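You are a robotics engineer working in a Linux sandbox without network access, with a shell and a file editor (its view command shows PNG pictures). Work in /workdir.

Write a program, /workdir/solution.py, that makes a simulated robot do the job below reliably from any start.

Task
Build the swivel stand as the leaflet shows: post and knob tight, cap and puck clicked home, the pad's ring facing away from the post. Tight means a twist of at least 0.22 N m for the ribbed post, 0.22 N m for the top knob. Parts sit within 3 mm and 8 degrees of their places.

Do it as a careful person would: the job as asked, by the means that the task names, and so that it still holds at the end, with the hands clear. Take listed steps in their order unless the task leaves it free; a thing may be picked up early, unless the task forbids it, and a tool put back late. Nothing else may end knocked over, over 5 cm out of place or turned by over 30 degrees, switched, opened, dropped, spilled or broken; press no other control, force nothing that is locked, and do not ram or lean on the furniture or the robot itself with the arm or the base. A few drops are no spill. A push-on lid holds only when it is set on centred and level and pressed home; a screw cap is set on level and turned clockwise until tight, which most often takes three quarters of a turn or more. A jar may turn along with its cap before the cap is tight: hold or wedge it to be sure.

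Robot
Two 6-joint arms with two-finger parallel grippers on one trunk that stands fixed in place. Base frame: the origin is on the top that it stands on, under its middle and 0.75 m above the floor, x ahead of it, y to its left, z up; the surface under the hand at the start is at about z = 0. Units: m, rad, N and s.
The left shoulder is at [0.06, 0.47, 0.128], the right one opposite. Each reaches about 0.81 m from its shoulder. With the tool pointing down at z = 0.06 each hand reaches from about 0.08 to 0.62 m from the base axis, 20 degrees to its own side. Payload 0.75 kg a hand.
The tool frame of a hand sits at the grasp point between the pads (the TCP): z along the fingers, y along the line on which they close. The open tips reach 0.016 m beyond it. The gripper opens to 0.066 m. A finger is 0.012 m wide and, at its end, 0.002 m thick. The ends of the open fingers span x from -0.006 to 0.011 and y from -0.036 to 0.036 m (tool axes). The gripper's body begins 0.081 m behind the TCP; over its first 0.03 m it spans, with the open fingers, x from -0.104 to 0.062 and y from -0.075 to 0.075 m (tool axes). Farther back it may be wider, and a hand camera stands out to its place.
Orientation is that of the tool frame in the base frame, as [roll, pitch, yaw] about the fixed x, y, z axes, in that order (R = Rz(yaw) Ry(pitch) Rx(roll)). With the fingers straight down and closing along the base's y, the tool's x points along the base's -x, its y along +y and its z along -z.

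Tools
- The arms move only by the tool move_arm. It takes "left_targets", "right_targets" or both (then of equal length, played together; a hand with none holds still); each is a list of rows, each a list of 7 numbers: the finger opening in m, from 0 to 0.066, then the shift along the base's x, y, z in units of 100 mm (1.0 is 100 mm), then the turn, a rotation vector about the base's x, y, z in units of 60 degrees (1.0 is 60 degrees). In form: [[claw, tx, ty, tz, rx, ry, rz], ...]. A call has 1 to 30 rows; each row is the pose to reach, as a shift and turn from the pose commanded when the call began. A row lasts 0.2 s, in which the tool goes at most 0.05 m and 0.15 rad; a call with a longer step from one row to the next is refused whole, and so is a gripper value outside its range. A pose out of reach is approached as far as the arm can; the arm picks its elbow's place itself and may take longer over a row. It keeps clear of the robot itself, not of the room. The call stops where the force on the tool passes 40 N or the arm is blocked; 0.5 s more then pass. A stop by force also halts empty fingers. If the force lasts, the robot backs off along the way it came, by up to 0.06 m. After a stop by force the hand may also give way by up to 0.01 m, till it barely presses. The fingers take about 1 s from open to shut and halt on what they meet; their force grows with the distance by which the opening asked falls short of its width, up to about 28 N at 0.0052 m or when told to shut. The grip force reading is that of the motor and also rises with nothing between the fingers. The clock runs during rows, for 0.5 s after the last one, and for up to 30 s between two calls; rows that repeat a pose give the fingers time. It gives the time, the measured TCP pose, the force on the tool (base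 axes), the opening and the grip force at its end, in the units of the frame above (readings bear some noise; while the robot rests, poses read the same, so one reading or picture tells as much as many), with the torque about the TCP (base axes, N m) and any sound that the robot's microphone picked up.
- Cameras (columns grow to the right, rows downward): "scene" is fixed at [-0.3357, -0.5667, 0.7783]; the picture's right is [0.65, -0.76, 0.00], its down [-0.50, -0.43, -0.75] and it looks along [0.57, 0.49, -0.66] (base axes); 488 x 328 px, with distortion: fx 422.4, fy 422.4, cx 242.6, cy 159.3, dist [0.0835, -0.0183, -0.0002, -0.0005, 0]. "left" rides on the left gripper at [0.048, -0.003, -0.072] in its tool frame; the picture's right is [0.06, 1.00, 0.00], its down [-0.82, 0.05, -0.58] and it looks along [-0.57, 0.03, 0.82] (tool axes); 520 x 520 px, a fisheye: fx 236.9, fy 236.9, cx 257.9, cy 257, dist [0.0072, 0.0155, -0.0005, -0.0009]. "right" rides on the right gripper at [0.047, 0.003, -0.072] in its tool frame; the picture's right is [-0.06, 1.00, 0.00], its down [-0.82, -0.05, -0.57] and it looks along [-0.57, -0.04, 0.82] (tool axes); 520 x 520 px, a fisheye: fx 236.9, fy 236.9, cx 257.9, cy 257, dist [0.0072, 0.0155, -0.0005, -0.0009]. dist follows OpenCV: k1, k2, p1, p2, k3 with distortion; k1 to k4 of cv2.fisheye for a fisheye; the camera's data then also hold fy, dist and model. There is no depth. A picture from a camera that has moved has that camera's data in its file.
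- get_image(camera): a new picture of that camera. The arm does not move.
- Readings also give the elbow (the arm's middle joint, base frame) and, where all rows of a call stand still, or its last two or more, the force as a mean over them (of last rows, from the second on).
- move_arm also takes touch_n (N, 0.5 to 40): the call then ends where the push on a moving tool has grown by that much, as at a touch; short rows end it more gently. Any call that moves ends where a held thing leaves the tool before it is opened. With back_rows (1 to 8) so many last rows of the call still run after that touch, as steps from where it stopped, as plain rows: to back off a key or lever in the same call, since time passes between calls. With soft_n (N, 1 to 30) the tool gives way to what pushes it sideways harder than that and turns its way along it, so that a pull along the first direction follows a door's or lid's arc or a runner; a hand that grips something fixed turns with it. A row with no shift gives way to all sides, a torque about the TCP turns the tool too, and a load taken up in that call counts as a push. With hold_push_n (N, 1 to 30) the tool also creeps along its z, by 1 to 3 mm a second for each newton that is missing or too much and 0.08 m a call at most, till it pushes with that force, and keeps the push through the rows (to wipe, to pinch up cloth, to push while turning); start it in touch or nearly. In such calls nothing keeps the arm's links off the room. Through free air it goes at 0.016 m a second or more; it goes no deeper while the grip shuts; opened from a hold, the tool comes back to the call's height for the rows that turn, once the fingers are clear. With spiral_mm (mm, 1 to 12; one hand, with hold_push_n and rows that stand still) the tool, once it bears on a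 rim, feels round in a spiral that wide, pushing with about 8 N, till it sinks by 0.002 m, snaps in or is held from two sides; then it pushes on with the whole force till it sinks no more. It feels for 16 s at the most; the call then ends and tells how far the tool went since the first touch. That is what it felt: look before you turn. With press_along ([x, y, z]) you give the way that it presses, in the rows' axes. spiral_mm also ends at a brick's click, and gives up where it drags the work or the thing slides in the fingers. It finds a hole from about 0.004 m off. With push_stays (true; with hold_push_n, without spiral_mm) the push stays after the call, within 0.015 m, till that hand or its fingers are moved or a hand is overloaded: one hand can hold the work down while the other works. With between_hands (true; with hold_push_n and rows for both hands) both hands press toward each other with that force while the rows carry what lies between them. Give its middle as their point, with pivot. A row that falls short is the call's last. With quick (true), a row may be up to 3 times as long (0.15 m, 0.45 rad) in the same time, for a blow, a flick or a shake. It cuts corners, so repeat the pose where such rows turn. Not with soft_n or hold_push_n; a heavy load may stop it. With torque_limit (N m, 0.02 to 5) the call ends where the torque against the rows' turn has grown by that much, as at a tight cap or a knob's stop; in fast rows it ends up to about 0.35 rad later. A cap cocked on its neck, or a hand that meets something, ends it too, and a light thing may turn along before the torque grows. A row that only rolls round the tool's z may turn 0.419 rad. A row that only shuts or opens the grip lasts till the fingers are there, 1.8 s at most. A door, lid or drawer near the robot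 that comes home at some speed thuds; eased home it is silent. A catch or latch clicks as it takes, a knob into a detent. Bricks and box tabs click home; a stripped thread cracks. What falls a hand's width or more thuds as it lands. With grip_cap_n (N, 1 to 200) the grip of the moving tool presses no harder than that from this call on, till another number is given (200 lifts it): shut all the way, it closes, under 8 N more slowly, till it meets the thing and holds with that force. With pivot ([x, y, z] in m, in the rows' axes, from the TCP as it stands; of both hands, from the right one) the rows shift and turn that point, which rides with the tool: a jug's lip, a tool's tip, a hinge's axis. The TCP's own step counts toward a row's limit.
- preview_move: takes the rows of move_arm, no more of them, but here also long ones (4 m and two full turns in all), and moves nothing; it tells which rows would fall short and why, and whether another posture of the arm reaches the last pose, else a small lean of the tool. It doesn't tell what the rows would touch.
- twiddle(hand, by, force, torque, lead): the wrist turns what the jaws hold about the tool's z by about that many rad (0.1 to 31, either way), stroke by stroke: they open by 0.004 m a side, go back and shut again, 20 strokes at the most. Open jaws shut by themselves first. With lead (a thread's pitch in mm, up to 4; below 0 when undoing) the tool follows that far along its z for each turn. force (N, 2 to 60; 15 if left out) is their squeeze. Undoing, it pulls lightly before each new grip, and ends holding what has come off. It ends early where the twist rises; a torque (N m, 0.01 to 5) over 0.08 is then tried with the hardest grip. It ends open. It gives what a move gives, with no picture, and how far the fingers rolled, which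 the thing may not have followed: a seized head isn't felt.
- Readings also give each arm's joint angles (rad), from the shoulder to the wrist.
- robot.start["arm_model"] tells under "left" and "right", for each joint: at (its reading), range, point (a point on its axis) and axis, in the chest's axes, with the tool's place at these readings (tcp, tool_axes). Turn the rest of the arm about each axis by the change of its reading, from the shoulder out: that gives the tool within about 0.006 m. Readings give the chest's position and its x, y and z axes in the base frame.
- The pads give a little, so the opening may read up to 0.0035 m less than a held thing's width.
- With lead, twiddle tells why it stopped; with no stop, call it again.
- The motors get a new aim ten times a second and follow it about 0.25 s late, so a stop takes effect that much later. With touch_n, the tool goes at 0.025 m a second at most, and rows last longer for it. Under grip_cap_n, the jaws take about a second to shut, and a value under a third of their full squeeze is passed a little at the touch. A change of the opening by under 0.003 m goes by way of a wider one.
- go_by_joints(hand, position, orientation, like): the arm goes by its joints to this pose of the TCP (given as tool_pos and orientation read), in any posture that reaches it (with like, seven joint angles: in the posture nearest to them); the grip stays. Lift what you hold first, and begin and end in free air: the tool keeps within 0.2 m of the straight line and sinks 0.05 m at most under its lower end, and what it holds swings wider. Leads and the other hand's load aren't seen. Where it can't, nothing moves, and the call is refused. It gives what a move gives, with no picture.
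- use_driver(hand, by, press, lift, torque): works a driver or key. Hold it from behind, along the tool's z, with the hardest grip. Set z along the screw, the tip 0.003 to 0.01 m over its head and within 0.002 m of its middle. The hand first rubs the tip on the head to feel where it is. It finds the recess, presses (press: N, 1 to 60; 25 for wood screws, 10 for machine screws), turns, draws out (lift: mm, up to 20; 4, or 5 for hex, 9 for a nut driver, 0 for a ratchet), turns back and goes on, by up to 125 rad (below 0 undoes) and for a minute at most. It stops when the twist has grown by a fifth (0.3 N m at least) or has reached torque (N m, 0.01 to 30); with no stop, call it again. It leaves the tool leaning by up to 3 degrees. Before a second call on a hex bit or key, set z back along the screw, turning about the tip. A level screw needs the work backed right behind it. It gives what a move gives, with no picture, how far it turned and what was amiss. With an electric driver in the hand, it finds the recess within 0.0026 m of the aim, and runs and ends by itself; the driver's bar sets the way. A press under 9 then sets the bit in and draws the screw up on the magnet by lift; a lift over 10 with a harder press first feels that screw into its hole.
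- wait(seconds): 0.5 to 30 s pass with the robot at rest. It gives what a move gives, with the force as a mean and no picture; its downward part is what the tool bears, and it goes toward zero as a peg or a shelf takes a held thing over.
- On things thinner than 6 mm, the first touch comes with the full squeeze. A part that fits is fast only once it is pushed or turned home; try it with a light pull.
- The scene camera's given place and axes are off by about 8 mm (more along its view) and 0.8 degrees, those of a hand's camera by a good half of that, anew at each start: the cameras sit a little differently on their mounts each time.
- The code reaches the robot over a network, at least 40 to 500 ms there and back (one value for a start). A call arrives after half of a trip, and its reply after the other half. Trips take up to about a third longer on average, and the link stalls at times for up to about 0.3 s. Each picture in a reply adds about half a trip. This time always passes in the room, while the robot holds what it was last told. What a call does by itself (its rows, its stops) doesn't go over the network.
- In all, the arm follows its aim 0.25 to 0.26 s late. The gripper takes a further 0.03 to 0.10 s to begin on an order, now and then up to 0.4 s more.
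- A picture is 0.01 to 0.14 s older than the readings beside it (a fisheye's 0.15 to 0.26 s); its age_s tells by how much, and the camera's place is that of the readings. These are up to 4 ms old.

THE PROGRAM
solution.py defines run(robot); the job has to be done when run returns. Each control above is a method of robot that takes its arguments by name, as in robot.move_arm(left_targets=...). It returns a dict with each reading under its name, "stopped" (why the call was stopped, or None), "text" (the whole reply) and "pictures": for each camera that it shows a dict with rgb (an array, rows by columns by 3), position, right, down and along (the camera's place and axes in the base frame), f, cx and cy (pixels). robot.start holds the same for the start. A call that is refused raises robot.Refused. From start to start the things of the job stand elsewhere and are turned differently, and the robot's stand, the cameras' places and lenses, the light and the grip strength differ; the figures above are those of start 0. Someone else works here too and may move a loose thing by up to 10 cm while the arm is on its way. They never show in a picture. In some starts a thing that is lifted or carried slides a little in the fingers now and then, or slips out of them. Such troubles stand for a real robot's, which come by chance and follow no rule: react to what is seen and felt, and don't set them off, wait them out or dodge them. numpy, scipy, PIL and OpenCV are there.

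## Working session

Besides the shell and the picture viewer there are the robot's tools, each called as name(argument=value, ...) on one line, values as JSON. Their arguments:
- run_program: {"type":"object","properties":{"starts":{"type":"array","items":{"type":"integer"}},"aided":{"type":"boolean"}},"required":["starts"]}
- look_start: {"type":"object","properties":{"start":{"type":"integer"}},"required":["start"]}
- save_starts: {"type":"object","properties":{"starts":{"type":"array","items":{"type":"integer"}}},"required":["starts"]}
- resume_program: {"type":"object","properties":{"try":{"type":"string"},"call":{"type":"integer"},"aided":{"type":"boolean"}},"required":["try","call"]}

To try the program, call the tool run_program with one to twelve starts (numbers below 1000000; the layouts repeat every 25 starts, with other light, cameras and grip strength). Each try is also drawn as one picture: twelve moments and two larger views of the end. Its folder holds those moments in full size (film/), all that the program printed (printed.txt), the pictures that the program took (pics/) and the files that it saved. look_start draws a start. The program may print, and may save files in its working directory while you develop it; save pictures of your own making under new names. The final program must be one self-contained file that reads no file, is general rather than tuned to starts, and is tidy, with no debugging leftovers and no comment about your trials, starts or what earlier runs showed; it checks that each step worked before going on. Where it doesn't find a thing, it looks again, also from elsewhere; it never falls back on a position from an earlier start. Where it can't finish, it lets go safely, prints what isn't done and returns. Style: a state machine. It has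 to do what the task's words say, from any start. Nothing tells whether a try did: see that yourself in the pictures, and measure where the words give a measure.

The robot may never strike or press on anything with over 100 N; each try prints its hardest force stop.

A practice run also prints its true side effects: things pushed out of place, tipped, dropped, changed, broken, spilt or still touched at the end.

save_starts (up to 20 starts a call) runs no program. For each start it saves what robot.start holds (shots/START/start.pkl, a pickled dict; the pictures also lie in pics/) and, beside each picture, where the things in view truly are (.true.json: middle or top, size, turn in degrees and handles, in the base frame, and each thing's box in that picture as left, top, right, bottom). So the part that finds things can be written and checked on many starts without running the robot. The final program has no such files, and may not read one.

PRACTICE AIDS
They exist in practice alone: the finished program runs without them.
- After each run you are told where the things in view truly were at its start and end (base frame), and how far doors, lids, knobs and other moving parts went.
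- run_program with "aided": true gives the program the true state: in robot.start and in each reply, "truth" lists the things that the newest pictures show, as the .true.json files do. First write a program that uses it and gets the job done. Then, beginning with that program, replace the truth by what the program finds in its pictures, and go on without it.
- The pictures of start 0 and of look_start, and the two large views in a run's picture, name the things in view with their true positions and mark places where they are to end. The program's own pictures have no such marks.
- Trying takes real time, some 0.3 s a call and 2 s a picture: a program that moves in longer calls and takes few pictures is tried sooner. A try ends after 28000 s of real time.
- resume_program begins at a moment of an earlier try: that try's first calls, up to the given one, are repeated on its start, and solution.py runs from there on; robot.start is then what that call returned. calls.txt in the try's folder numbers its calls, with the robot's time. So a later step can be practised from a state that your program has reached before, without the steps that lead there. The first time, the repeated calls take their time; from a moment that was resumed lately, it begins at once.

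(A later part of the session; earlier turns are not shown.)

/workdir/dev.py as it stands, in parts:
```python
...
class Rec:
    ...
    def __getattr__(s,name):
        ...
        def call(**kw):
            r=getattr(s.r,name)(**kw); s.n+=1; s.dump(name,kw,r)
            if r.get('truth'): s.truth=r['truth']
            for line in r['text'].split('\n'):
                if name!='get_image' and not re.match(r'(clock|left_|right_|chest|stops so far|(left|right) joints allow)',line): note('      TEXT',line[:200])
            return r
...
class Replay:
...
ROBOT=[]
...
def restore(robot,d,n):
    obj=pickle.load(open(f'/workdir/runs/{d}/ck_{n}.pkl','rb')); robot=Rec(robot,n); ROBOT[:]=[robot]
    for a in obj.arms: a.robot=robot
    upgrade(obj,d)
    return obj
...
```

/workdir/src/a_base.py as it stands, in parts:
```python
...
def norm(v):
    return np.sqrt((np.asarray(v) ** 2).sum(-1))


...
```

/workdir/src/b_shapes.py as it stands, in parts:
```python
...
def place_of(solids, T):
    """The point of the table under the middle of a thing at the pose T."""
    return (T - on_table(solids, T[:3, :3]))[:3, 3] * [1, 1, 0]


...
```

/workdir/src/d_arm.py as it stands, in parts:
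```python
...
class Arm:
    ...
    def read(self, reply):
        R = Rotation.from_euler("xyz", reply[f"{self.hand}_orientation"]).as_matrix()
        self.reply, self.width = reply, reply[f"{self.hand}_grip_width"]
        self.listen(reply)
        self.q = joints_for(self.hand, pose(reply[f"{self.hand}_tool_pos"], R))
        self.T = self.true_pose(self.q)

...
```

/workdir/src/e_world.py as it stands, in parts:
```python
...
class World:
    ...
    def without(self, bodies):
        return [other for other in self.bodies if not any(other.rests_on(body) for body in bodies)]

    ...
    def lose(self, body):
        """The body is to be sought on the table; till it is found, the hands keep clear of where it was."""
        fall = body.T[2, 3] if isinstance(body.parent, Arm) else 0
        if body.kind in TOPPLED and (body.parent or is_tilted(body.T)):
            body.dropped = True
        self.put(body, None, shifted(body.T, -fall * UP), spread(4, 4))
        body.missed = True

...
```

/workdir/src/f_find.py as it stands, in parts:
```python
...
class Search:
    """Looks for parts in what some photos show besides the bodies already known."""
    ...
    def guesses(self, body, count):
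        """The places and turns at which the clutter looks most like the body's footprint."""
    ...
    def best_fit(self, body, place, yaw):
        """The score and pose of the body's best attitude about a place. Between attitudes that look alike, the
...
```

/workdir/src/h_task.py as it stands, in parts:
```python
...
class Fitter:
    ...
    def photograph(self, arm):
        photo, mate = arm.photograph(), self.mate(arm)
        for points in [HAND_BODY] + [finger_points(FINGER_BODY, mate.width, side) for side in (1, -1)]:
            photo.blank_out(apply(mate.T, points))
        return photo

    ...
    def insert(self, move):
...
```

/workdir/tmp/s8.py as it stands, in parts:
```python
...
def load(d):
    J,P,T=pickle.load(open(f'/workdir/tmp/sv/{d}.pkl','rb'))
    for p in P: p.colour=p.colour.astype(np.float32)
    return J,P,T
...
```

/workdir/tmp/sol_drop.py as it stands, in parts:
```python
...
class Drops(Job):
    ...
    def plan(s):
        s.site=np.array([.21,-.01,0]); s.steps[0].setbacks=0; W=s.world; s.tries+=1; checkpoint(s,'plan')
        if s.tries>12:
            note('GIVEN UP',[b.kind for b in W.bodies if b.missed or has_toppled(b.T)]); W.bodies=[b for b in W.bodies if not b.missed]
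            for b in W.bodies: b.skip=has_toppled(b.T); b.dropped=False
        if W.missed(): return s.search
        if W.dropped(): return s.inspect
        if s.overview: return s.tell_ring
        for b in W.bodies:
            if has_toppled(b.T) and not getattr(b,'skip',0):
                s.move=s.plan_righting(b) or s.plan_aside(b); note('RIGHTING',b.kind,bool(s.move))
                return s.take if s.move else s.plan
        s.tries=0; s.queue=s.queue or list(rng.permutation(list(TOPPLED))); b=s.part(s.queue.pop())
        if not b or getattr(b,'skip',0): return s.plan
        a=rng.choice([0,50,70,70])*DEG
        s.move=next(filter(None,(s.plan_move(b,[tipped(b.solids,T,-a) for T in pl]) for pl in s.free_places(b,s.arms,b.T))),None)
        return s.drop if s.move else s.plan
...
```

```bash
cd /workdir; cat tmp/n.sh; for s in 133 134 136 137 139 140 142 143; do echo == $s; grep -E "SETBACK|inspected" runs/029_start$s/notes.txt | cut -c1-150; done
```

```text
#!/bin/bash
# notes of a run between two calls
awk -F'[][]' -v a=$2 -v b=$3 '$2>=a && $2<=b' /workdir/runs/$1/notes.txt | grep -a -v -E "CHECKPOINT|refit (leaflet|holder)|  roll " | sed 's/  */ /g; s/\[ /[/g; s/ \]/]/g' | cut -c1-${4:-150}
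== 133
[72] SETBACK the plate is not where it was
[171] SETBACK EMULATED entry slug
[486] SETBACK EMULATED entry collar
[490] SETBACK the collar does not sit right
== 134
[258] SETBACK EMULATED hover trim
[442] SETBACK EMULATED hover collar
[446] SETBACK the collar does not sit right
== 136
[39] SETBACK the plate is not where it was
[68] SETBACK EMULATED carry slug
== 137
[88] SETBACK the slug has shifted in the fingers
[274] SETBACK EMULATED entry trim
[526] SETBACK EMULATED hover knob
[530] SETBACK the knob does not sit right
[546]    inspected knob 88.0 [-0.94 -0.34  0.03] [ 365.14 -297.82    0.  ] ([0.366, -0.301, 0.019], [-0.008, 0.046], 107.0, 86)
[591] SETBACK the knob can't be gripped where it seems to be
[604]    inspected knob 88.0 [-1.   -0.04  0.03] [ 262.06 -260.26    0.  ] ([0.366, -0.301, 0.019], [-0.008, 0.046], 107.0, 86)
[607] SETBACK the knob is not where it was
[622]    inspected knob 88.0 [-0.94 -0.34  0.03] [ 365.05 -298.05    0.  ] ([0.366, -0.301, 0.019], [-0.008, 0.046], 107.0, 86)
[622] SETBACK the knob can't be gripped where it seems to be
[634]    inspected knob 88.0 [-0.93 -0.36  0.03] [ 364.43 -297.8     0.  ] ([0.366, -0.301, 0.019], [-0.008, 0.046], 107.0, 86)
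[634] SETBACK the knob can't be gripped where it seems to be
[646]    inspected knob 88.0 [-0.94 -0.35  0.03] [ 364.44 -297.75    0.  ] ([0.366, -0.301, 0.019], [-0.008, 0.046], 107.0, 86)
[646] SETBACK the knob can't be gripped where it seems to be
[659]    inspected knob 88.0 [-0.94 -0.34  0.03] [ 365.01 -297.67    0.  ] ([0.366, -0.301, 0.019], [-0.008, 0.046], 107.0, 86)
[659] SETBACK the knob can't be gripped where it seems to be
[672]    inspected knob 88.0 [-0.94 -0.35  0.03] [ 365.09 -298.09    0.  ] ([0.366, -0.301, 0.019], [-0.008, 0.046], 107.0, 86)
[672] SETBACK the knob can't be gripped where it seems to be
[684]    inspected knob 88.0 [-0.94 -0.35  0.03] [ 364.75 -297.77    0.  ] ([0.366, -0.301, 0.019], [-0.008, 0.046], 107.0, 86)
[684] SETBACK the knob can't be gripped where it seems to be
[697]    inspected knob 88.0 [-0.94 -0.35  0.03] [ 365.05 -297.54    0.  ] ([0.366, -0.301, 0.019], [-0.008, 0.046], 107.0, 86)
[697] SETBACK the knob can't be gripped where it seems to be
[709]    inspected knob 88.0 [-0.94 -0.35  0.03] [ 364.88 -297.71    0.  ] ([0.366, -0.301, 0.019], [-0.008, 0.046], 107.0, 86)
[709] SETBACK the knob can't be gripped where it seems to be
[722]    inspected knob 88.0 [-0.94 -0.35  0.03] [ 365.12 -297.41    0.  ] ([0.366, -0.301, 0.019], [-0.008, 0.046], 107.0, 86)
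[722] SETBACK the knob can't be gripped where it seems to be
[735]    inspected knob 88.0 [-0.94 -0.35  0.03] [ 364.89 -297.63    0.  ] ([0.366, -0.301, 0.019], [-0.008, 0.046], 107.0, 86)
== 139
[102] SETBACK EMULATED entry slug
[125] SETBACK EMULATED entry slug
[173] SETBACK EMULATED carry slug
[185]    inspected slug 0.0 [0. 0. 1.] [306.74  90.79  -0.  ] ([0.296, 0.092, 0.007], [0.0, 0.014], 164.0, 0)
[203] SETBACK EMULATED entry slug
[228] SETBACK EMULATED entry cover
[303] SETBACK EMULATED carry post
[315]    inspected post 0.0 [0. 0. 1.] [277.19  69.62   0.  ] ([0.266, 0.071, 0.043], [0.0, 0.086], 37.0, 0)
[451] SETBACK EMULATED hover glide
[471] SETBACK EMULATED hover collar
[475] SETBACK the collar does not sit right
== 140
[111] SETBACK EMULATED hover slug
[115] SETBACK the slug 2 does not sit right
[128]    inspected slug 0.0 [0. 0. 1.] [148.62 -44.09  -0.  ] ([0.145, -0.044, 0.012], [-0.002, 0.026], -121.0, 156)
[141] SETBACK the slug has shifted in the fingers
[204] SETBACK EMULATED entry slug
[229] SETBACK EMULATED entry slug
[252] SETBACK EMULATED entry cover
[314] SETBACK EMULATED entry post
[319] SETBACK the post does not sit right
[477] SETBACK EMULATED hover collar
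[482] SETBACK the collar does not sit right
== 142
[136] SETBACK the slug is not where it was
[179] SETBACK EMULATED carry slug
[191]    inspected slug 0.0 [0. 0. 1.] [286.44  86.26  -0.  ] ([0.294, 0.084, 0.007], [0.0, 0.014], -103.0, 0)
[306] SETBACK EMULATED hover trim
[501] SETBACK EMULATED entry collar
[505] SETBACK the collar does not sit right
== 143
[259] SETBACK EMULATED carry post
[271]    inspected post 90.0 [0.71 0.71 0.  ] [345.86 208.48  -0.  ] ([0.355, 0.217, 0.02], [-0.007, 0.046], -46.0, 90)
[278] SETBACK the left arm stopped in row 8 (left hand): the held thing left the tool; the commanded pose is now the measured one
[294]    inspected post 90.0 [-0.02 -1.    0.  ] [277.67 125.26   0.  ] ([0.274, 0.106, 0.02], [-0.001, 0.04], -2.0, 90)
[323]    inspected post 90.0 [ 0.96 -0.28  0.  ] [305.72 226.5   -0.  ] ([0.32, 0.219, 0.02], [-0.006, 0.045], 73.0, 90)
[347]    inspected post 0.0 [0. 0. 1.] [314.28 274.06   0.  ] ([0.313, 0.273, 0.043], [0.0, 0.086], -131.0, 0)
[359] SETBACK the post has shifted in the fingers
[870] SETBACK EMULATED hover link
[875] SETBACK the link does not sit right
```

```bash
cd /workdir && tmp/n.sh 029_start133 470 500 200; tmp/n.sh 029_start134 430 452 200; tmp/n.sh 029_start143 860 880 200; cat tmp/see.py
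```

```text
[475] pick collar left lean 0.159 width 0.046 off [-0.32 -0.17 -0.7 -2.22 -1.67 5.85]
[477] in hand 0.947 [-0.93 -0.08 -1. -0.46 0.29 12.19]
[480] watch [-67.98 -210.47 154.87] [1.23 -0.47 2.11 0.04 0.84 -0.06]
[482] look 0.901 0.896 [0.86 0.63 49.38] err [-0.5 -2. 0.4] tilt 0.4/0
[485] look 0.9 0.846 [-0.53 -0.78 44.67] err [0. -4.4 1.7] tilt 1.0/1
[486] SETBACK EMULATED entry collar
[490] seen 0.395 [0.29 0.42 1.32 -12.46 -0.03 10.75] ([0.228, -0.013, 0.125], [0.092, 0.158], -16.0, 22)
[490] SETBACK the collar does not sit right
[494] search [('collar', 0.0)]
[497] search []
[500] search []
[435] pick collar right lean 0.579 width 0.046 off [0.29 -0.11 0.38 -8.42 5.58 3.93]
[437] in hand 0.988 [-0.81 -0.11 -0.1 -5.15 0.33 4.8]
[439] watch [-8.36 197.16 71.82] [0.75 -0.18 2.28 0.85 0.69 0.32]
[441] look 0.912 0.875 [-0.22 -1.47 55.1] err [-0.7 -2.8 0.1] tilt 0.2/0
[442] SETBACK EMULATED hover collar
[446] seen 0.331 [0.31 -0.5 2.07 0.32 -18.59 10.07] ([0.226, -0.001, 0.125], [0.093, 0.157], -1.0, 23)
[446] SETBACK the collar does not sit right
[450] search []
[861] pick link right lean 0.172 width 0.021 off [0.2 -0.4 0.14 2.93 -0.66 2.04]
[863] in hand 0.862 [0.54 -0.19 -0.43 8.44 15.5 0.34]
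[867] watch [-26.28 194.83 137.66] [0.8 -0.04 1.88 0.6 0.82 0.64]
[869] look 0.825 0.88 [0.23 0.5 49.17] err [0.6 2.9 0.7] tilt 1.2/1
[870] SETBACK EMULATED hover link
[875] seen 0.5 [0.57 -0.16 -0.83 8.06 -20.14 -6.74] ([0.228, -0.047, 0.121], [0.093, 0.149], -9.0, 15)
[875] SETBACK the link does not sit right
[879] search [('link', 0.0)]
import sys; sys.path.insert(0,'/workdir')
from dev import *
def multi(spec,n=400,dots=True):
    ims=[]
    for d,k,crop in spec:
        show_looks('runs/'+d,[k],1,n,crop,dots); ims.append(cv2.imread('tmp/a.png'))
    sheet(ims,min(len(ims),1200//n))
if __name__=='__main__':
    multi([(s.split(':')[0].replace('/','_start'),int(s.split(':')[1]),(260,230,int((s+':100').split(':')[2]))) for s in sys.argv[1:] if ':' in s],300 if 'small' in sys.argv else 400,'raw' not in sys.argv)
```

```bash
cd /workdir && export OPENBLAS_NUM_THREADS=1; python tmp/see.py 029/133:489:130 029/133:490:130 029/134:446:130 029/143:874:130 029/143:875:130 029/140:115:130
```

```text
(no output)
```

View /workdir/tmp/a.png

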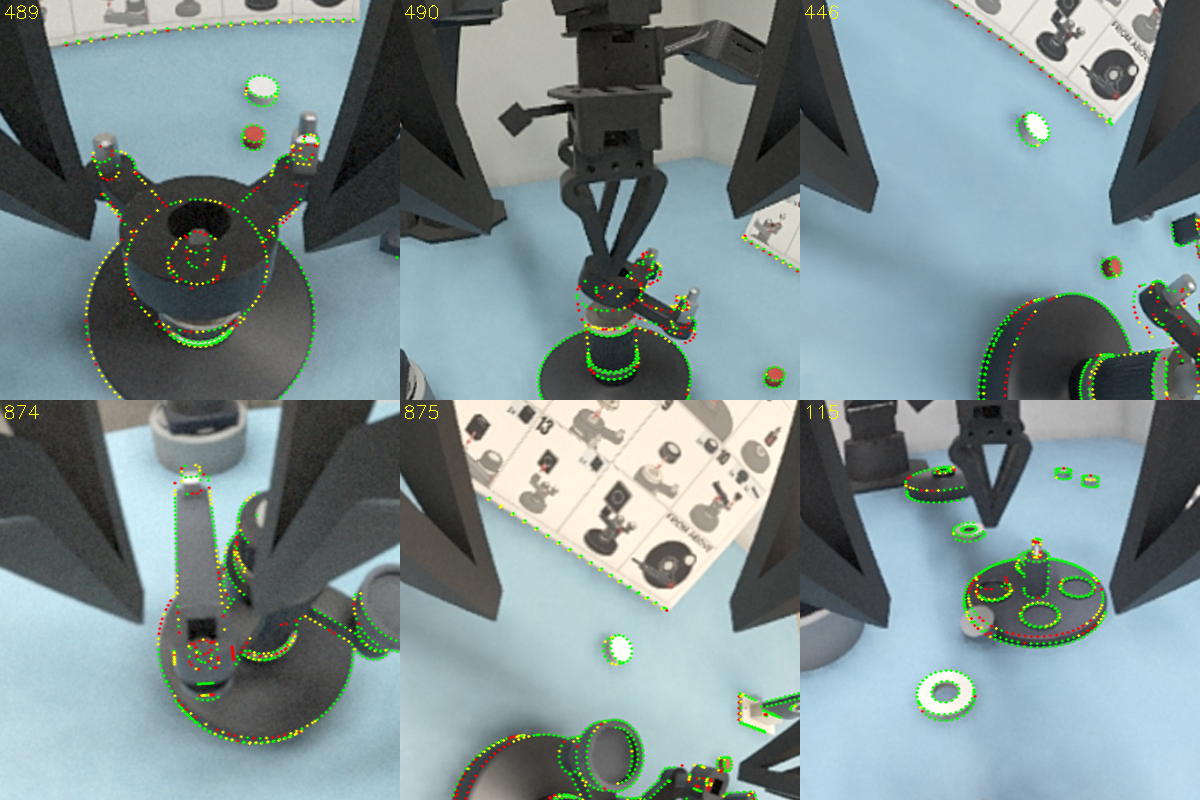

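```bash
cd /workdir && export OPENBLAS_NUM_THREADS=1; cat tmp/sl.py; python tmp/sl.py | cut -c1-200
```

```text
import sys; sys.path.insert(0,'/workdir')
from dev import *
for f in sorted(glob.glob(f'runs/{sys.argv[1]}_*/notes.txt')):
    L=open(f,errors='ignore').read().split('\n'); d=os.path.dirname(f); R=None
    for l in L:
        if ' pick ' in l: kind=l.split()[2]; h=l.split()[3]; n0=int(l.split(']')[0][1:])
        if 'SETBACK' in l and 'left the tool' in l:
            R=R or {k:(nm,kw,r) for k,nm,kw,r in load_rec(d)}; n=int(l.split(']')[0][1:]); nm,kw,r=R[n]
            p0=np.array(R[n0][2][h+'_tool_pos']); m=max(k for k in R if k<n and R[k][0]=='move_arm'); p1=np.array(R[m][2][h+'_tool_pos']); p=np.array(r[h+'_tool_pos'])
            T=[t for k in range(n,n+14) if k in R for t in (R[k][2].get('truth') or []) if NAMES.get(t['name'])==kind]
            t=min(T,key=lambda t:norm(np.array(t['centre'][:2])-p[:2]),default=None)
            print(d[5:],kind,'since pick',round(R[m][2]['clock']-R[n0][2]['clock'],1),round(r['clock']-R[n0][2]['clock'],1),'row',l.split('row')[1].split()[0],'of',len(kw[h+'_targets']),'from',((p1-p0)*1e3).round(),'to',((p-p0)*1e3).round(),'w',r[h+'_grip_width'],'heard',r.get('heard'),'lies',t and ((np.array(t['centre'])-p0*[1,1,0])*1e3).round(),t and t['tilt'])Traceback (most recent call last):
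  File "/workdir/tmp/sl.py", line 3, in <module>
    for f in sorted(glob.glob(f'runs/{sys.argv[1]}_*/notes.txt')):
                                      ~~~~~~~~^^^
IndexError: list index out of range
```

```bash
cd /workdir && for s in 135 138; do echo == $s; grep -a -E "SETBACK|inspected|GIVEN|RIGHTING" runs/029_start$s/notes.txt | sed 's/  */ /g; s/SETBACK //; s/EMULATED/E/; s/inspected/i/; s/RIGHTING/R/; s/\[[-0-9. ]*\] \(\[[-0-9. ]*\] (\)/\1/; s/\], \[[-0-9., ]*\], [-0-9.]*,/]/' | cut -c1-100 | uniq -f1 | tr '\n' '|'; echo; done
```

```text
== 135
[50] E cap h 0.04 tilt 50 at [ 390.19 -135.58]|[63] i cap 90.0 [ 416.16 -133.34 0. ] (None, None, None, None)|[63] R cap True|[88] i cap 0.0 [ 346.44 -175.82 -0. ] (None, None, None, None)|[102] E slug h 0.04 tilt 70 at [ 364.83 -110.85]|[115] i slug 0.0 [ 382.2 -123.73 -0. ] ([0.378, -0.119, 0.007] 0)|[124] E knob h 0.06 tilt 70 at [ 255.2 -223.36]|[139] i knob 88.0 [ 268.64 -395.13 0. ] ([0.267, -0.392, 0.019] 86)|[139] R knob True|[177] i knob 88.0 [ 279.91 -330.75 -0. ] ([0.278, -0.327, 0.019] 86)|[177] R knob True|[201] i knob 0.0 [ 307.16 -389.42 0. ] ([0.305, -0.386, 0.01] 0)|[212] E post h 0.09 tilt 70 at [324.85 384.23]|[222] i post 90.0 [420.78 458.98 -0. ] ([0.417, 0.48, 0.02] 90)|[222] R post True|[250] i post 90.0 [367.54 390.41 -0. ] ([0.371, 0.384, 0.02] 90)|[250] R post True|[269] i post 0.0 [404.84 410.23 0. ] ([0.394, 0.417, 0.043] 0)|[279] E cradle h 0.07 tilt 70 at [ 522.56 -457.11]|[288] i cradle 180.0 [ 573.72 -464.26 0. ] ([0.572, -0.456, 0.013] 180)|[288] R cradle True|[309] i cradle 180.0 [ 530.41 -433.3 0. ] ([0.528, -0.426, 0.013] 180)|[309] R cradle True|[333] i cradle 180.0 [ 516.1 -356.95 0. ] ([0.516, -0.35, 0.013] 179)|[333] R cradle True|[355] i cradle 180.0 [ 532.65 -470.58 0. ] ([0.531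, -0.463, 0.013] 180)|[355] R cradle True|[374] i cradle 180.0 [ 524.93 -393.77 0. ] ([0.523, -0.387, 0.013] 180)|[374] R cradle True|[393] i cradle 180.0 [ 530.81 -471.03 0. ] ([0.529, -0.464, 0.013] 180)|[393] R cradle True|[408] GIVEN UP ['cradle']|[418] E puck h 0.04 tilt 70 at [ 159.34 -229.04]|[431] i puck 0.0 [ 170.33 -228.68 -0. ] (None, None, None, None)|[443] E socket h 0.09 tilt 70 at [ 510.49 -338.38]|[452] i socket 90.0 [151.15 429.19 0. ] ([0.458, -0.235, 0.018] 0)|[452] R socket False|[452] GIVEN UP ['cradle', 'socket']|[465] E slug h 0.04 tilt 70 at [ 440.09 -194.69]|[480] i slug 90.0 [ 435.93 -181.59 0. ] ([0.378, -0.119, 0.007] 0)|[480] R slug True|[506] i slug 0.0 [ 356.92 -106.62 -0. ] ([0.378, -0.119, 0.007] 0)|[515] E cap h 0.08 tilt 70 at [ 409.99 -156.73]|[530] i cap 90.0 [ 514.72 -318.5 0. ] (None, None, None, None)|[530] R cap True|[555] i cap 90.0 [ 434.35 -188.83 0. ] (None, None, None, None)|[555] R cap True|[579] i cap 0.0 [ 367.67 -199.53 0. ] (None, None, None, None)|[588] E puck h 0.05 tilt 70 at [ 288.85 -300.57]|[601] i puck 0.0 [ 282.39 -304.53 0. ] (None, None, None, None)|[610] E knob h 0.04 tilt 50 at [ 313.16 -468.17]|[621] i knob 88.0 [ 315.44 -468.08 0. ] ([0.305, -0.386, 0.01] 0)|[621] R knob True|[645] i knob 0.0 [ 306.76 -384.98 0. ] ([0.305, -0.386, 0.01] 0)|[656] E post h 0.08 tilt 0 at [341.69 401.07]|[668] i post 0.0 [340.17 402.3 -0. ] ([0.394, 0.417, 0.043] 0)|[678] E slug h 0.05 tilt 70 at [ 440.09 -194.69]|[691] i slug 0.0 [ 423.85 -162.69 0. ] ([0.378, -0.119, 0.007] 0)|[701] E puck h 0.09 tilt 50 at [ 322.35 -158.18]|[714] i puck 0.0 [ 305.73 -285.53 -0. ] (None, None, None, None)|[723] E post h 0.07 tilt 50 at [386.24 373.08]|[737] i post 90.0 [474.42 383.01 0. ] ([0.394, 0.417, 0.043] 0)|[737] R post True|[762] i post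 0.0 [395.87 362.21 -0. ] ([0.394, 0.417, 0.043] 0)|[771] E cap h 0.05 tilt 0 at [ 321.23 -154. ]|[784] i cap 0.0 [ 334.19 -154.1 0. ] (None, None, None, None)|[793] E knob h 0.07 tilt 70 at [ 313.86 -463.86]|[802] i knob 0.0 [ 243.34 -502.16 -0. ] ([0.305, -0.386, 0.01] 0)|[812] E puck h 0.07 tilt 0 at [ 290.62 -349.94]|[825] i puck 90.0 [ 285.14 -346.85 0. ] (None, None, None, None)|[825] R puck True|[847] i puck 0.0 [ 320.71 -469.09 -0. ] (None, None, None, None)|[859] E slug h 0.10 tilt 70 at [ 463.58 -223.44]|[874] i slug 90.0 [ 453.62 -218.63 0. ] ([0.378, -0.119, 0.007] 0)|[874] R slug True|[901] i slug 0.0 [ 388.52 -177.47 0. ] ([0.378, -0.119, 0.007] 0)|[904] the right arm fell short|[919] E cap h 0.03 tilt 50 at [ 345.69 -223.3 ]|[932] i cap 0.0 [ 350. -225.88 0. ] (None, None, None, None)|[944] E post h 0.07 tilt 70 at [369.75 442.02]|[958] i post 90.0 [291.73 327.6 0. ] ([0.394, 0.417, 0.043] 0)|[958] R post True|[981] i post 0.0 [332.85 374.08 0. ] ([0.394, 0.417, 0.043] 0)|[991] E slug h 0.09 tilt 70 at [ 325.62 -158.38]|[1004] i slug 90.0 [ 316.14 -215.47 0. ] ([0.378, -0.119, 0.007] 0)|[1004] R slug True|[1030] i slug 0.0 [ 324.07 -155.6 -0. ] ([0.378, -0.119, 0.007] 0)|[1040] E puck h 0.08 tilt 0 at [ 290.62 -349.94]|[1053] i puck 0.0 [ 252.82 -357.01 -0. ] (None, None, None, None)|[1057] the right arm fell short|[1076] E post h 0.08 tilt 70 at [369.75 442.02]|[1090] i post 90.0 [290.44 276.55 0. ] ([0.394, 0.417, 0.043] 0)|[1090] R post True|[1113] i post 0.0 [348.25 324.69 -0. ] ([0.394, 0.417, 0.043] 0)|[1124] E cap h 0.10 tilt 0 at [ 292.61 -296.81]|[1137] i cap 0.0 [ 290.49 -296.82 0. ] (None, None, None, None)|[1138] the right arm fell short|[1154] E post h 0.06 tilt 50 at [396.28 308.3 ]|[1170] i post 90.0 [459.93 291.85 0. ] ([0.394, 0.417, 0.043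] 0)|[1170] R post True|[1195] i post 90.0 [428.47 361.42 -0. ] ([0.394, 0.417, 0.043] 0)|[1195] R post True|[1219] i post 90.0 [398.19 414.17 -0. ] ([0.394, 0.417, 0.043] 0)|[1219] R post True|[1243] i post 0.0 [347.76 400.54 -0. ] ([0.394, 0.417, 0.043] 0)|[1254] E puck h 0.06 tilt 50 at [ 305.68 -384.03]|[1267] i puck 0.0 [ 291.99 -377.76 -0. ] (None, None, None, None)|[1276] E cap h 0.03 tilt 70 at [ 342.33 -222.79]|[1290] i cap 90.0 [ 373.12 -190.24 0. ] (None, None, None, None)|[1290] R cap True|[1316] i cap 0.0 [ 292.07 -298.2 0. ] (None, None, None, None)|[1325] E slug h 0.03 tilt 70 at [ 366.64 -205.64]|[1338] i slug 0.0 [ 357.5 -214.45 0. ] ([0.378, -0.119, 0.007] 0)|[1348] E cap h 0.04 tilt 0 at [ 321.23 -154. ]|[1361] i cap 180.0 [ 308.72 -196.12 0. ] (None, None, None, None)|[1361] R cap True|[1385] i cap 90.0 [ 340.97 -125.63 0. ] (None, None, None, None)|[1385] R cap True|[1410] i cap 90.0 [ 236.78 -166.34 -0. ] (None, None, None, None)|[1410] R cap True|[1435] i cap 0.0 [ 321.46 -153.77 -0. ] (None, None, None, None)|[1444] E slug h 0.05 tilt 0 at [ 292.61 -296.81]|[1457] i slug 0.0 [ 268.06 -267.91 0. ] ([0.263, -0.098, 0.007] 0)|[1469] E post h 0.09 tilt 70 at [375.4 343.06]|[1508] GIVEN UP ['post', 'cradle']|[1517] E socket h 0.06 tilt 70 at [ 445.38 -203.86]|[1530] i socket 90.0 [ 412.07 -150.28 0. ] ([0.458, -0.235, 0.018] 0)|[1530] R socket True|[1553] i socket 0.0 [ 438.12 -185.25 -0. ] ([0.458, -0.235, 0.018] 0)|[1564] E puck h 0.06 tilt 70 at [ 316.25 -466.25]|[1577] i puck 0.0 [ 279.47 -362.76 0. ] (None, None, None, None)|[1587] E knob h 0.06 tilt 0 at [ 320. -470.]|[1596] i knob 0.0 [ 317.89 -472.27 -0. ] ([0.305, -0.386, 0.01] 0)|[1605] E slug h 0.06 tilt 70 at [ 342.59 -224.8 ]|[1618] i slug 0.0 [ 338.91 -220.08 -0. ] ([0.378, -0.119, 0.007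] 0)|[1627] E knob h 0.09 tilt 70 at [ 377.75 -461.61]|
== 138
[50] E knob h 0.09 tilt 70 at [ 114.4 -224.44]|[63] i knob 0.0 [ 26.32 -134.28 0. ] ([0.024, -0.133, 0.01] 0)|[73] E slug h 0.07 tilt 0 at [280.29 331.89]|[85] i slug 0.0 [284.58 357.3 -0. ] ([0.284, 0.358, 0.007] 0)|[96] E cap h 0.04 tilt 70 at [ 170.9 -240.08]|[111] i cap 0.0 [ 167.99 -198.56 -0. ] (None, None, None, None)|[122] E cradle h 0.07 tilt 0 at [ 320. -470.]|[131] i cradle 0.0 [ 319.02 -469.72 -0. ] ([0.316, -0.469, 0.013] 0)|[142] E puck h 0.05 tilt 0 at [ 209.12 -257.01]|[155] i puck 0.0 [ 209.54 -253.7 0. ] (None, None, None, None)|[164] E post h 0.04 tilt 50 at [103.87 196.12]|[180] i post 0.0 [ 95.96 207.57 -0. ] ([0.095, 0.208, 0.043] 0)|[190] E socket h 0.05 tilt 50 at [ 526.46 -456.77]|[199] i socket 180.0 [ 522.8 -445.14 0. ] ([0.52, -0.445, 0.018] 0)|[199] R socket True|[220] i socket 90.0 [ 526.86 -396.04 0. ] ([0.524, -0.395, 0.016] 90)|[220] R socket True|[244] i socket 0.0 [ 530.75 -470.94 -0. ] ([0.527, -0.47, 0.018] 0)|[256] E socket h 0.08 tilt 70 at [ 519.65 -378.9 ]|[267] i socket 90.0 [ 548.14 -467.86 0. ] ([0.545, -0.468, 0.016] 90)|[267] R socket True|[290] i socket 0.0 [ 528.15 -430.75 0. ] ([0.524, -0.43, 0.018] 0)|[301] E post h 0.05 tilt 50 at [170.11 218.46]|[315] i post 0.0 [170.49 209.51 0. ] ([0.17, 0.21, 0.043] 0)|[325] E cradle h 0.10 tilt 70 at [ 283.18 -337.05]|[338] i cradle 0.0 [ 275.55 -346.62 0. ] ([0.273, -0.346, 0.013] 0)|[348] E knob h 0.07 tilt 70 at [ 118.43 -194.81]|[361] i knob 88.0 [167.55 -83.94 0. ] ([0.166, -0.083, 0.019] 90)|[361] R knob True|[388] i knob 0.0 [ 123.1 -186.38 -0. ] ([0.121, -0.186, 0.01] 0)|[400] E slug h 0.03 tilt 0 at [292.61 296.81]|[414] i slug 0.0 [299.86 326.81 0. ] ([0.3, 0.327, 0.007] 0)|[424] E puck h 0.09 tilt 0 at [ 199.42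 -181.97]|[437] i puck 0.0 [ 230.81 -179.99 0. ] ([0.229, -0.18, 0.006] 180)|[447] E cap h 0.10 tilt 70 at [ 224.43 -274.19]|[460] i cap 180.0 [ 279.99 -244.4 0. ] ([0.277, -0.243, 0.006] 180)|[460] R cap True|[499] i cap 90.0 [ 325.4 -192.14 0. ] ([0.324, -0.194, 0.009] 85)|[499] R cap True|[524] i cap 90.0 [ 284.87 -237.45 -0. ] (None, None, None, None)|[524] R cap True|[547] i cap 90.0 [ 346.68 -174.01 -0. ] ([0.344, -0.174, 0.009] 85)|[547] R cap True|[573] i cap 90.0 [ 304.41 -216.64 -0. ] ([0.302, -0.218, 0.009] 85)|[573] R cap True|[598] i cap 0.0 [ 318.64 -154.17 0. ] ([0.317, -0.154, 0.006] 0)|[598] GIVEN UP []|[608] E post h 0.06 tilt 50 at [245.14 228.39]|[620] i post 0.0 [274.84 168.27 0. ] ([0.293, 0.153, 0.019] 90)|[632] E knob h 0.09 tilt 0 at [ 173.28 -235.97]|[645] i knob 0.0 [ 173.23 -235.66 -0. ] ([0.171, -0.235, 0.01] 0)|[657] E socket h 0.04 tilt 70 at [ 512.18 -342.06]|[672] i socket 90.0 [304.5 158.08 0. ] ([0.479, -0.438, 0.01] 90)|[672] R socket True|[674] the socket is not where it was|[678] R socket True|[680] the post is not where it was|[688] R socket True|[690] the post is not where it was|[696] R socket True|[698] the socket is not where it was|[702] R socket True|[704] the post is not where it was|[708] R socket True|[723] R socket False|[723] GIVEN UP ['socket']|[736] E cap h 0.05 tilt 0 at [ 303.85 -218.93]|[749] i cap 0.0 [ 303.64 -218.26 -0. ] ([0.302, -0.219, 0.006] 0)|[761] E puck h 0.09 tilt 70 at [ 323.89 -158.6 ]|[774] i puck 0.0 [ 325.77 -166.51 0. ] (None, None, None, None)|[785] E cradle h 0.06 tilt 70 at [ 228.25 -290.93]|[800] i cradle 66.0 [ 291.4 -398.66 0. ] ([0.289, -0.395, 0.015] 68)|[800] R cradle True|[827] E slug h 0.09 tilt 70 at [256.67 265.07]|[839] i slug 0.0 [209.83 215.33 -0. ] ([0.209, 0.217, 0.007] 180)|[869]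 E knob h 0.07 tilt 70 at [ 106.88 -220.1 ]|[886] i knob 88.0 [ 254.74 -383.05 -0. ] ([0.252, -0.381, 0.019] 86)|[888] R knob True|[913] i knob 88.0 [ 154.79 -229.03 -0. ] ([0.152, -0.228, 0.019] 86)|[913] R knob True|[939] i knob 0.0 [ 119.38 -184.91 -0. ] ([0.117, -0.184, 0.01] 0)|[949] E puck h 0.04 tilt 70 at [ 216.86 -195.4 ]|[963] i puck 0.0 [ 199.11 -199.06 0. ] (None, None, None, None)|[974] E cradle h 0.09 tilt 70 at [ 221.81 -283.99]|[987] i cradle 180.0 [ 209.91 -252.75 0. ] ([0.205, -0.259, 0.015] 65)|[987] R cradle True|[994] the fingers missed the cradle|[1000] R cradle True|[1005] the fingers missed the cradle|[1011] R cradle True|[1018] the fingers missed the cradle|[1024] R cradle True|[1030] the fingers missed the cradle|[1036] R cradle True|[1043] the fingers missed the cradle|[1049] R cradle True|[1054] the fingers missed the cradle|[1060] R cradle True|[1067] the fingers missed the cradle|[1073] R cradle True|[1078] the fingers missed the cradle|[1084] R cradle True|[1089] the fingers missed the cradle|[1095] R cradle True|[1100] the fingers missed the cradle|[1106] R cradle True|[1111] the fingers missed the cradle|[1117] GIVEN UP ['cradle']|[1129] E cap h 0.08 tilt 50 at [ 321.23 -157.87]|[1146] i cap 90.0 [ 409.35 -213.41 0. ] ([0.408, -0.213, 0.009] 90)|[1146] R cap True|[1172] i cap 90.0 [ 327.29 -193.61 0. ] (None, None, None, None)|[1176] R cap True|[1201] i cap 90.0 [ 283.75 -238.87 -0. ] ([0.282, -0.239, 0.009] 90)|[1201] R cap True|[1229] i cap 0.0 [ 300.7 -177.92 -0. ] ([0.298, -0.178, 0.006] 0)|[1239] E slug h 0.04 tilt 50 at [275.91 334.42]|[1252] i slug 0.0 [224.2 263.19 0. ] ([0.224, 0.264, 0.007] 0)|[1275] the post is not where it was|[1311] E knob h 0.03 tilt 50 at [ 278.45 -338.73]|[1324] i knob 0.0 [ 295.02 -348.31 -0. ] ([0.292, -0.348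, 0.01] 0)|[1333] E slug h 0.07 tilt 50 at [275.23 331.89]|[1345] i slug 0.0 [279.2 349.47 0. ] ([0.279, 0.351, 0.007] 0)|[1357] E puck h 0.08 tilt 70 at [ 118.02 -191.02]|[1370] i puck 0.0 [ 164.38 -189.77 -0. ] (None, None, None, None)|[1372] the post is not where it was|[1408] E cap h 0.07 tilt 70 at [ 337.97 -126.77]|[1423] i cap 90.0 [ 202.38 -478.06 -0. ] ([0.2, -0.476, 0.009] 85)|[1431] R cap True|[1456] i cap 0.0 [ 304.13 -215.72 -0. ] ([0.302, -0.216, 0.006] 0)|[1462] the fingers missed the socket|[1479] E knob h 0.06 tilt 70 at [ 273.68 -286.3 ]|[1492] i knob 180.0 [ 323.69 -283.89 0. ] ([0.322, -0.283, 0.01] 180)|[1492] R knob True|[1518] i knob 180.0 [ 280.67 -331.98 0. ] ([0.278, -0.332, 0.01] 180)|[1518] R knob True|[1529] the right arm stopped in row 4 (right hand): the force on the tool passed its limit at 40 N (|[1544] i knob 180.0 [ 363.38 -199.86 0. ] ([0.361, -0.2, 0.01] 180)|[1544] R knob True|[1569] i knob 88.0 [ 341.46 -122.12 -0. ] ([0.34, -0.122, 0.019] 86)|[1569] R knob True|[1576] the right arm stopped in row 8 (right hand): the held thing left the tool; the commanded pose|[1591] i knob 180.0 [ 377.25 -157.59 0. ] ([0.376, -0.157, 0.01] 180)|[1591] R knob True|[1614] i knob 180.0 [ 482.07 -439.86 0. ] ([0.276, -0.327, 0.019] 86)|[1614] R knob True|[1631] GIVEN UP ['knob', 'cradle']|[1639] the right arm stopped in row 11 (right hand): the held thing left the tool; the commanded pos|[1655] i socket 90.0 [ 299.66 -441.95 0. ] ([0.519, -0.394, 0.016] 90)|[1655] R socket True|[1662] the fingers missed the socket|[1668] R socket True|[1684] the socket is not where it was|[1695] i socket 90.0 [ 523.36 -393.03 0. ] ([0.519, -0.394, 0.016] 90)|[1695] R socket True|[1722] i socket 180.0 [ 550.55 -245.51 0. ] ([0.505, -0.325, 0.016] 90)|[1722] R socket True|[1747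] i socket 90.0 [ 521.39 -381.37 0. ] ([0.498, -0.296, 0.016] 90)|[1763] R socket True|[1774] the right arm stopped in row 12 (right hand): the force on the tool passed its limit at 40 N |[1787] GIVEN UP ['link', 'cradle', 'socket']|[1799] E slug h 0.03 tilt 70 at [273.64 283.16]|[1811] i slug 0.0 [271.87 372.09 0. ] ([0.271, 0.373, 0.007] 180)|[1823] E puck h 0.03 tilt 50 at [ 280.29 -327.56]|[1836] i puck 0.0 [ 218.53 -329.08 -0. ] (None, None, None, None)|
```

```bash
cd /workdir && export OPENBLAS_NUM_THREADS=1; for r in 021 022 023 024 029; do python tmp/sl.py $r | sed 's/  */ /g; s/since pick//' | cut -c1-170; done
```

```text
021_start1 cover  0.0 2.5 row 7 of 7 from [0. 0. 0.] to [ 0. 0. 25.] w 0.0 heard None lies [-6. 1. 17.] 0
021_start1 collar  0.0 2.6 row 8 of 8 from [0. 0. 0.] to [ 1. 1. 45.] w 0.0 heard None lies [-9. 13. 17.] 0
021_start1 collar  2.4 5.6 row 8 of 30 from [-1. -1. 40.] to [ -8. 13. 140.] w 0.0 heard None lies [21. -3. 17.] 0
021_start1 knob  8.4 10.3 row 1 of 1 from [-1. 3. -3.] to [ 1. 4. -1.] w 0.0 heard None lies [ 4. -2. 131.] 0
021_start1 knob  14.0 15.8 row 4 of 4 from [ 7. 0. -4.] to [ 5. 3. -2.] w 0.0 heard None lies [ 7. -11. 131.] 0
021_start3 collar  0.0 2.4 row 8 of 8 from [0. 0. 0.] to [ 1. 1. 43.] w 0.0 heard None lies [-5. -6. 17.] 0
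021_start6 link  2.7 6.1 row 9 of 26 from [-3. -1. 37.] to [-10. 23. 56.] w 0.0 heard None lies [34. 9. 14.] 0
021_start6 pad  0.0 3.0 row 8 of 8 from [0. 0. 0.] to [-0. 0. 34.] w 0.0 heard None lies [ 0. -4. 69.] 0
022_start110 cover  2.1 4.8 row 9 of 13 from [ 1. -2. 25.] to [ 54. -194. 66.] w 0.0 heard None lies [ -6. -49. 40.] 0
022_start114 collar  0.0 2.4 row 8 of 8 from [0. 0. 0.] to [-0. 1. 40.] w 0.0 heard None lies [ 1. 18. 17.] 0
023_start119 slug  2.4 5.6 row 9 of 17 from [ 0. -1. 20.] to [-29. -65. 74.] w 0.0 heard None lies [-28. -14. 14.] 90
023_start120 plate  0.0 2.5 row 9 of 9 from [0. 0. 0.] to [ 2. 1. 47.] w 0.0 heard None lies [ 0. 6. 30.] 0
023_start120 slug  20.7 21.4 row 1 of 5 from [ 65. -46. 15.] to [ 65. -46. 15.] w 0.0 heard None lies [ 67. -35. 15.] 0
023_start120 cap  2.2 4.7 row 8 of 10 from [ 1. 1. 25.] to [ 69. -84. 21.] w 0.0 heard None lies None None
029_start138 knob  0.0 2.4 row 8 of 8 from [0. 0. 0.] to [ 3. 2. 40.] w 0.0 heard None lies [ 33. -29. 10.] 180
029_start138 socket  2.1 5.3 row 11 of 25 from [ 0. -0. 30.] to [ 58. -60. 127.] w 0.0 heard thud lies [235. -66. 16.] 90
029_start141 knob  2.7 6.5 row 9 of 30 from [ 2. 2. 33.] to [ 9. -1. 152.] w 0.0 heard None lies [20. 33. 19.] 90
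029_start143 post  0.0 2.5 row 8 of 8 from [0. 0. 0.] to [ 0. 0. 40.] w 0.0 heard None lies [ -69. -100. 20.] 90
```

```bash
cd /workdir && cat > tmp/ds.py <<'EOF'
import re,collections
out=collections.defaultdict(list)
for s in (135,138,141,144):
    cur=None
    for l in open(f'runs/029_start{s}/notes.txt',errors='ignore'):
        w=l.split(); n=w[0]
        if 'EMULATED' in l: cur=[f'{s}{n}']; kind=w[3]; out[kind].append(cur)
        elif cur is None: continue
        elif 'inspected' in l: cur.append(('' if w[2]==kind else w[2])+w[3][:-2])
        elif 'GIVEN' in l: cur.append('GIVENUP')
        elif 'SETBACK' in l:
            t='!'+('miss' if 'missed' in l else 'slip' if 'left the' in l else 'force' if 'limit' in l else 'moved' if 'not where' in l else 'short' if 'short' in l else ' '.join(w[2:8]))
            if cur[-1]!=t: cur.append(t)
for k,v in out.items():
    print(k,len(v),'upright',sum(c[1:]==['0'] for c in v),' | '.join(' '.join(c if 'GIVENUP' in c or len(c)>4 else c[1:]) for c in v if c[1:]!=['0']))
EOF
python tmp/ds.py; tmp/n.sh 029_start136 60 120 150
```

```text
cap 21 upright 8 90 0 | 90 90 0 | 0 !short | 90 0 | 135[1348] 180 90 90 0 | 138[447] 180 90 90 90 90 0 GIVENUP | 138[1129] 90 90 90 0 | 90 0 !miss | 141[545] 180 !the right hand rests on something GIVENUP | 144[244] 180 90 90 0 | 90 90 0 | 90 !moved | 144[1328] 180 180 180 180 180 180 GIVENUP
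slug 25 upright 17 90 0 | 90 0 !short | 90 0 | 0 !moved | 90 90 0 | 0 !moved | 0 !moved | 144[1678] GIVENUP
knob 19 upright 8 88 88 0 | 88 0 |  | 88 0 | 88 88 0 | 138[1479] 180 180 !force 180 88 !slip 180 180 GIVENUP !slip socket90 !miss !moved socket90 socket180 socket90 !force GIVENUP | 141[142] 180 180 180 88 88 0 | 88 0 | 141[1135] 88 !moved 88 0 | 180 | 0 !the slug can't be brought to
post 22 upright 6 90 90 0 | 90 0 | 90 0 | 90 0 | 135[1154] 90 90 90 0 | 135[1469] GIVENUP | 90 0 | 90 0 | 141[1034] 90 GIVENUP | 90 90 0 | 144[723] 90 !moved 90 0 | 90 0 | 90 0 | 90 0 | 144[1584] 90 90 90 0 | 90
cradle 12 upright 5 135[279] 180 180 180 180 180 180 GIVENUP | 66 | 138[974] 180 !miss GIVENUP | 66 | 66 66 | 144[71] 66 !moved 66 !moved 66 !miss !moved GIVENUP | 144[869] 66 !moved 180 !moved 66 !moved 180 !moved 66 !moved 180 !moved GIVENUP
puck 24 upright 21 90 0 | 0 !short | 0 !moved
socket 15 upright 2 135[443] 90 GIVENUP | 90 0 | 180 90 0 | 90 0 | 138[657] 90 !moved GIVENUP | 180 90 0 | 180 90 0 | 141[1056] 0 !slip knob88 knob0 !the right hand rests on something | 90 0 | 90 90 0 | 90 90 0 | 180 90 0 | 144[672] GIVENUP
[64] pick slug right lean 0.143 width 0.027 off [-0.4 -0.62 -0.14 1.01 2.28 -3.47]
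[66] in hand 0.961 [-0.57 -0.28 -0.33 13.45 -11.15 0.1]
[68] SETBACK EMULATED carry slug
[72] search [('slug', 0.0)]
[74] search [('slug', 0.0)]
[77] search [('slug', 0.0)]
[79] search [('slug', 0.0)]
[82] search [('slug', 0.0)]
[84] search [('slug', 0.0)]
[87] search [('slug', 0.0)]
[90] search [('slug', 0.0)]
[93] search [('slug', 0.0)]
[96] search [('slug', 0.0)]
[98] search [('slug', 0.0)]
[101] search [('slug', 0.0)]
[103] search [('slug', 0.0)]
[106] search [('slug', 0.0)]
[109] search [('slug', 0.0)]
[112] search [('slug', 0.0)]
[115] search [('slug', 0.0)]
[115] search [('slug', 0.0)]
```

```bash
cd /workdir && export OPENBLAS_NUM_THREADS=1; ls runs/029_start136/ck*; cat > tmp/z1.py <<'EOF'
import sys; sys.path.insert(0,'/workdir'); sys.path.insert(0,'/workdir/tmp')
import dev,sol_drop
from dev import *
def replay(d,n):
    R=Replay('runs/'+d,n); J=pickle.load(open(f'runs/{d}/ck_{n}.pkl','rb')); R.truth=None; ROBOT[:]=[R]
    for a in J.arms: a.robot=R
    return J,R
def photos_at(J,R,ns):
    P=[]
    for n in ns:
        k,nm,kw,r=R.L[n-R.n0]
        if nm!='get_image': continue
        m=max(j for j,nm2,_,_ in R.L if j<n and nm2!='get_image')
        for a in J.arms: a.read(R.L[m-R.n0][3])
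        R.n=n-1; P.append(J.photograph(J.arms[HANDS.index(kw['camera'])])); P[-1].n=n
    return P
if __name__=='__main__':
    J,R=replay('029_start136',int(sys.argv[1]))
    P=photos_at(J,R,range(69,83)); b=min((b for b in J.world.bodies if b.kind=='slug'),key=lambda b:norm(b.T[:2,3]-(.28,-.056))); b.dropped=True; J.world.lose(b)
    for k in range(2,len(P)+1):
        S=Search(J.world.without([b]),P[max(0,k-3):k]); print([p.n for p in S.photos],[p[:2]*1e3 for p,_ in S.guesses(b,4)]); sc,T=S.best_fit(b,np.array([.292,.018,0]),0); print(sc,T[:3,2],place_of(b.solids,T))
    print([(round(s,2),np.round(t.detail,2)) for s,t in S.trials[-13:]])
    cv2.imwrite('tmp/b.png',cv2.resize((S.low[100:250,230:380]+1)*127,None,fx=3,fy=3))
EOF
python tmp/z1.py 56
```

```text
runs/029_start136/ck_37.pkl
runs/029_start136/ck_44.pkl
runs/029_start136/ck_58.pkl
runs/029_start136/ck_66.pkl
runs/029_start136/ck_72.pklTraceback (most recent call last):
  File "/workdir/tmp/z1.py", line 18, in <module>
    J,R=replay('029_start136',int(sys.argv[1]))
        ~~~~~~^^^^^^^^^^^^^^^^^^^^^^^^^^^^^^^^^
  File "/workdir/tmp/z1.py", line 5, in replay
    R=Replay('runs/'+d,n); J=pickle.load(open(f'runs/{d}/ck_{n}.pkl','rb')); R.truth=None; ROBOT[:]=[R]
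                                         ~~~~^^^^^^^^^^^^^^^^^^^^^^^^^^^^^
FileNotFoundError: [Errno 2] No such file or directory: 'runs/029_start136/ck_56.pkl'
```

```bash
cd /workdir && export OPENBLAS_NUM_THREADS=1; python tmp/z1.py 58; python tmp/see.py 029/136:71:150 029/136:74:150 029/136:77:150
```

```text
[71, 72] [array([290.,  30.])]
0.483458069625157 [-0.95  0.3   0.  ] [0.29 0.02 0.  ]
[71, 72, 74] [array([292.,  28.]), array([ 220., -256.]), array([ 364., -130.])]
0.5360985878287543 [-0.95  0.32  0.  ] [0.29 0.02 0.  ]
[72, 74, 77] [array([296.,  24.]), array([246., 138.]), array([180., 226.]), array([ 220., -256.])]
0.6035562755334424 [-0.94  0.35  0.  ] [ 0.29  0.02 -0.  ]
[74, 77, 79] [array([246., 138.]), array([292.,  20.]), array([180., 226.]), array([ 362., -130.])]
0.634535696887635 [-0.96  0.29  0.  ] [0.29 0.02 0.  ]
[77, 79, 82] [array([246., 138.]), array([292.,  20.]), array([ 362., -130.]), array([180., 226.])]
0.6530231822296259 [ 0.96 -0.28  0.  ] [ 0.29  0.02 -0.  ]
[(np.float64(0.49), array([0.6 , 0.36])), (np.float64(0.65), array([0.78, 0.53])), (np.float64(0.4), array([0.41, 0.4 ])), (np.float64(0.4), array([0.42, 0.38])), (np.float64(0.46), array([0.43, 0.49])), (np.float64(0.47), array([0.45, 0.49])), (np.float64(0.59), array([0.66, 0.51])), (np.float64(0.65), array([0.77, 0.53])), (np.float64(0.46), array([0.48, 0.44])), (np.float64(0.44), array([0.45, 0.42])), (np.float64(0.46), array([0.43, 0.49])), (np.float64(0.45), array([0.42, 0.48])), (np.float64(0.55), array([0.67, 0.43]))][ WARN:0@2.931] global loadsave.cpp:1063 imwrite_ Unsupported depth image for selected encoder is fallbacked to CV_8U.
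```

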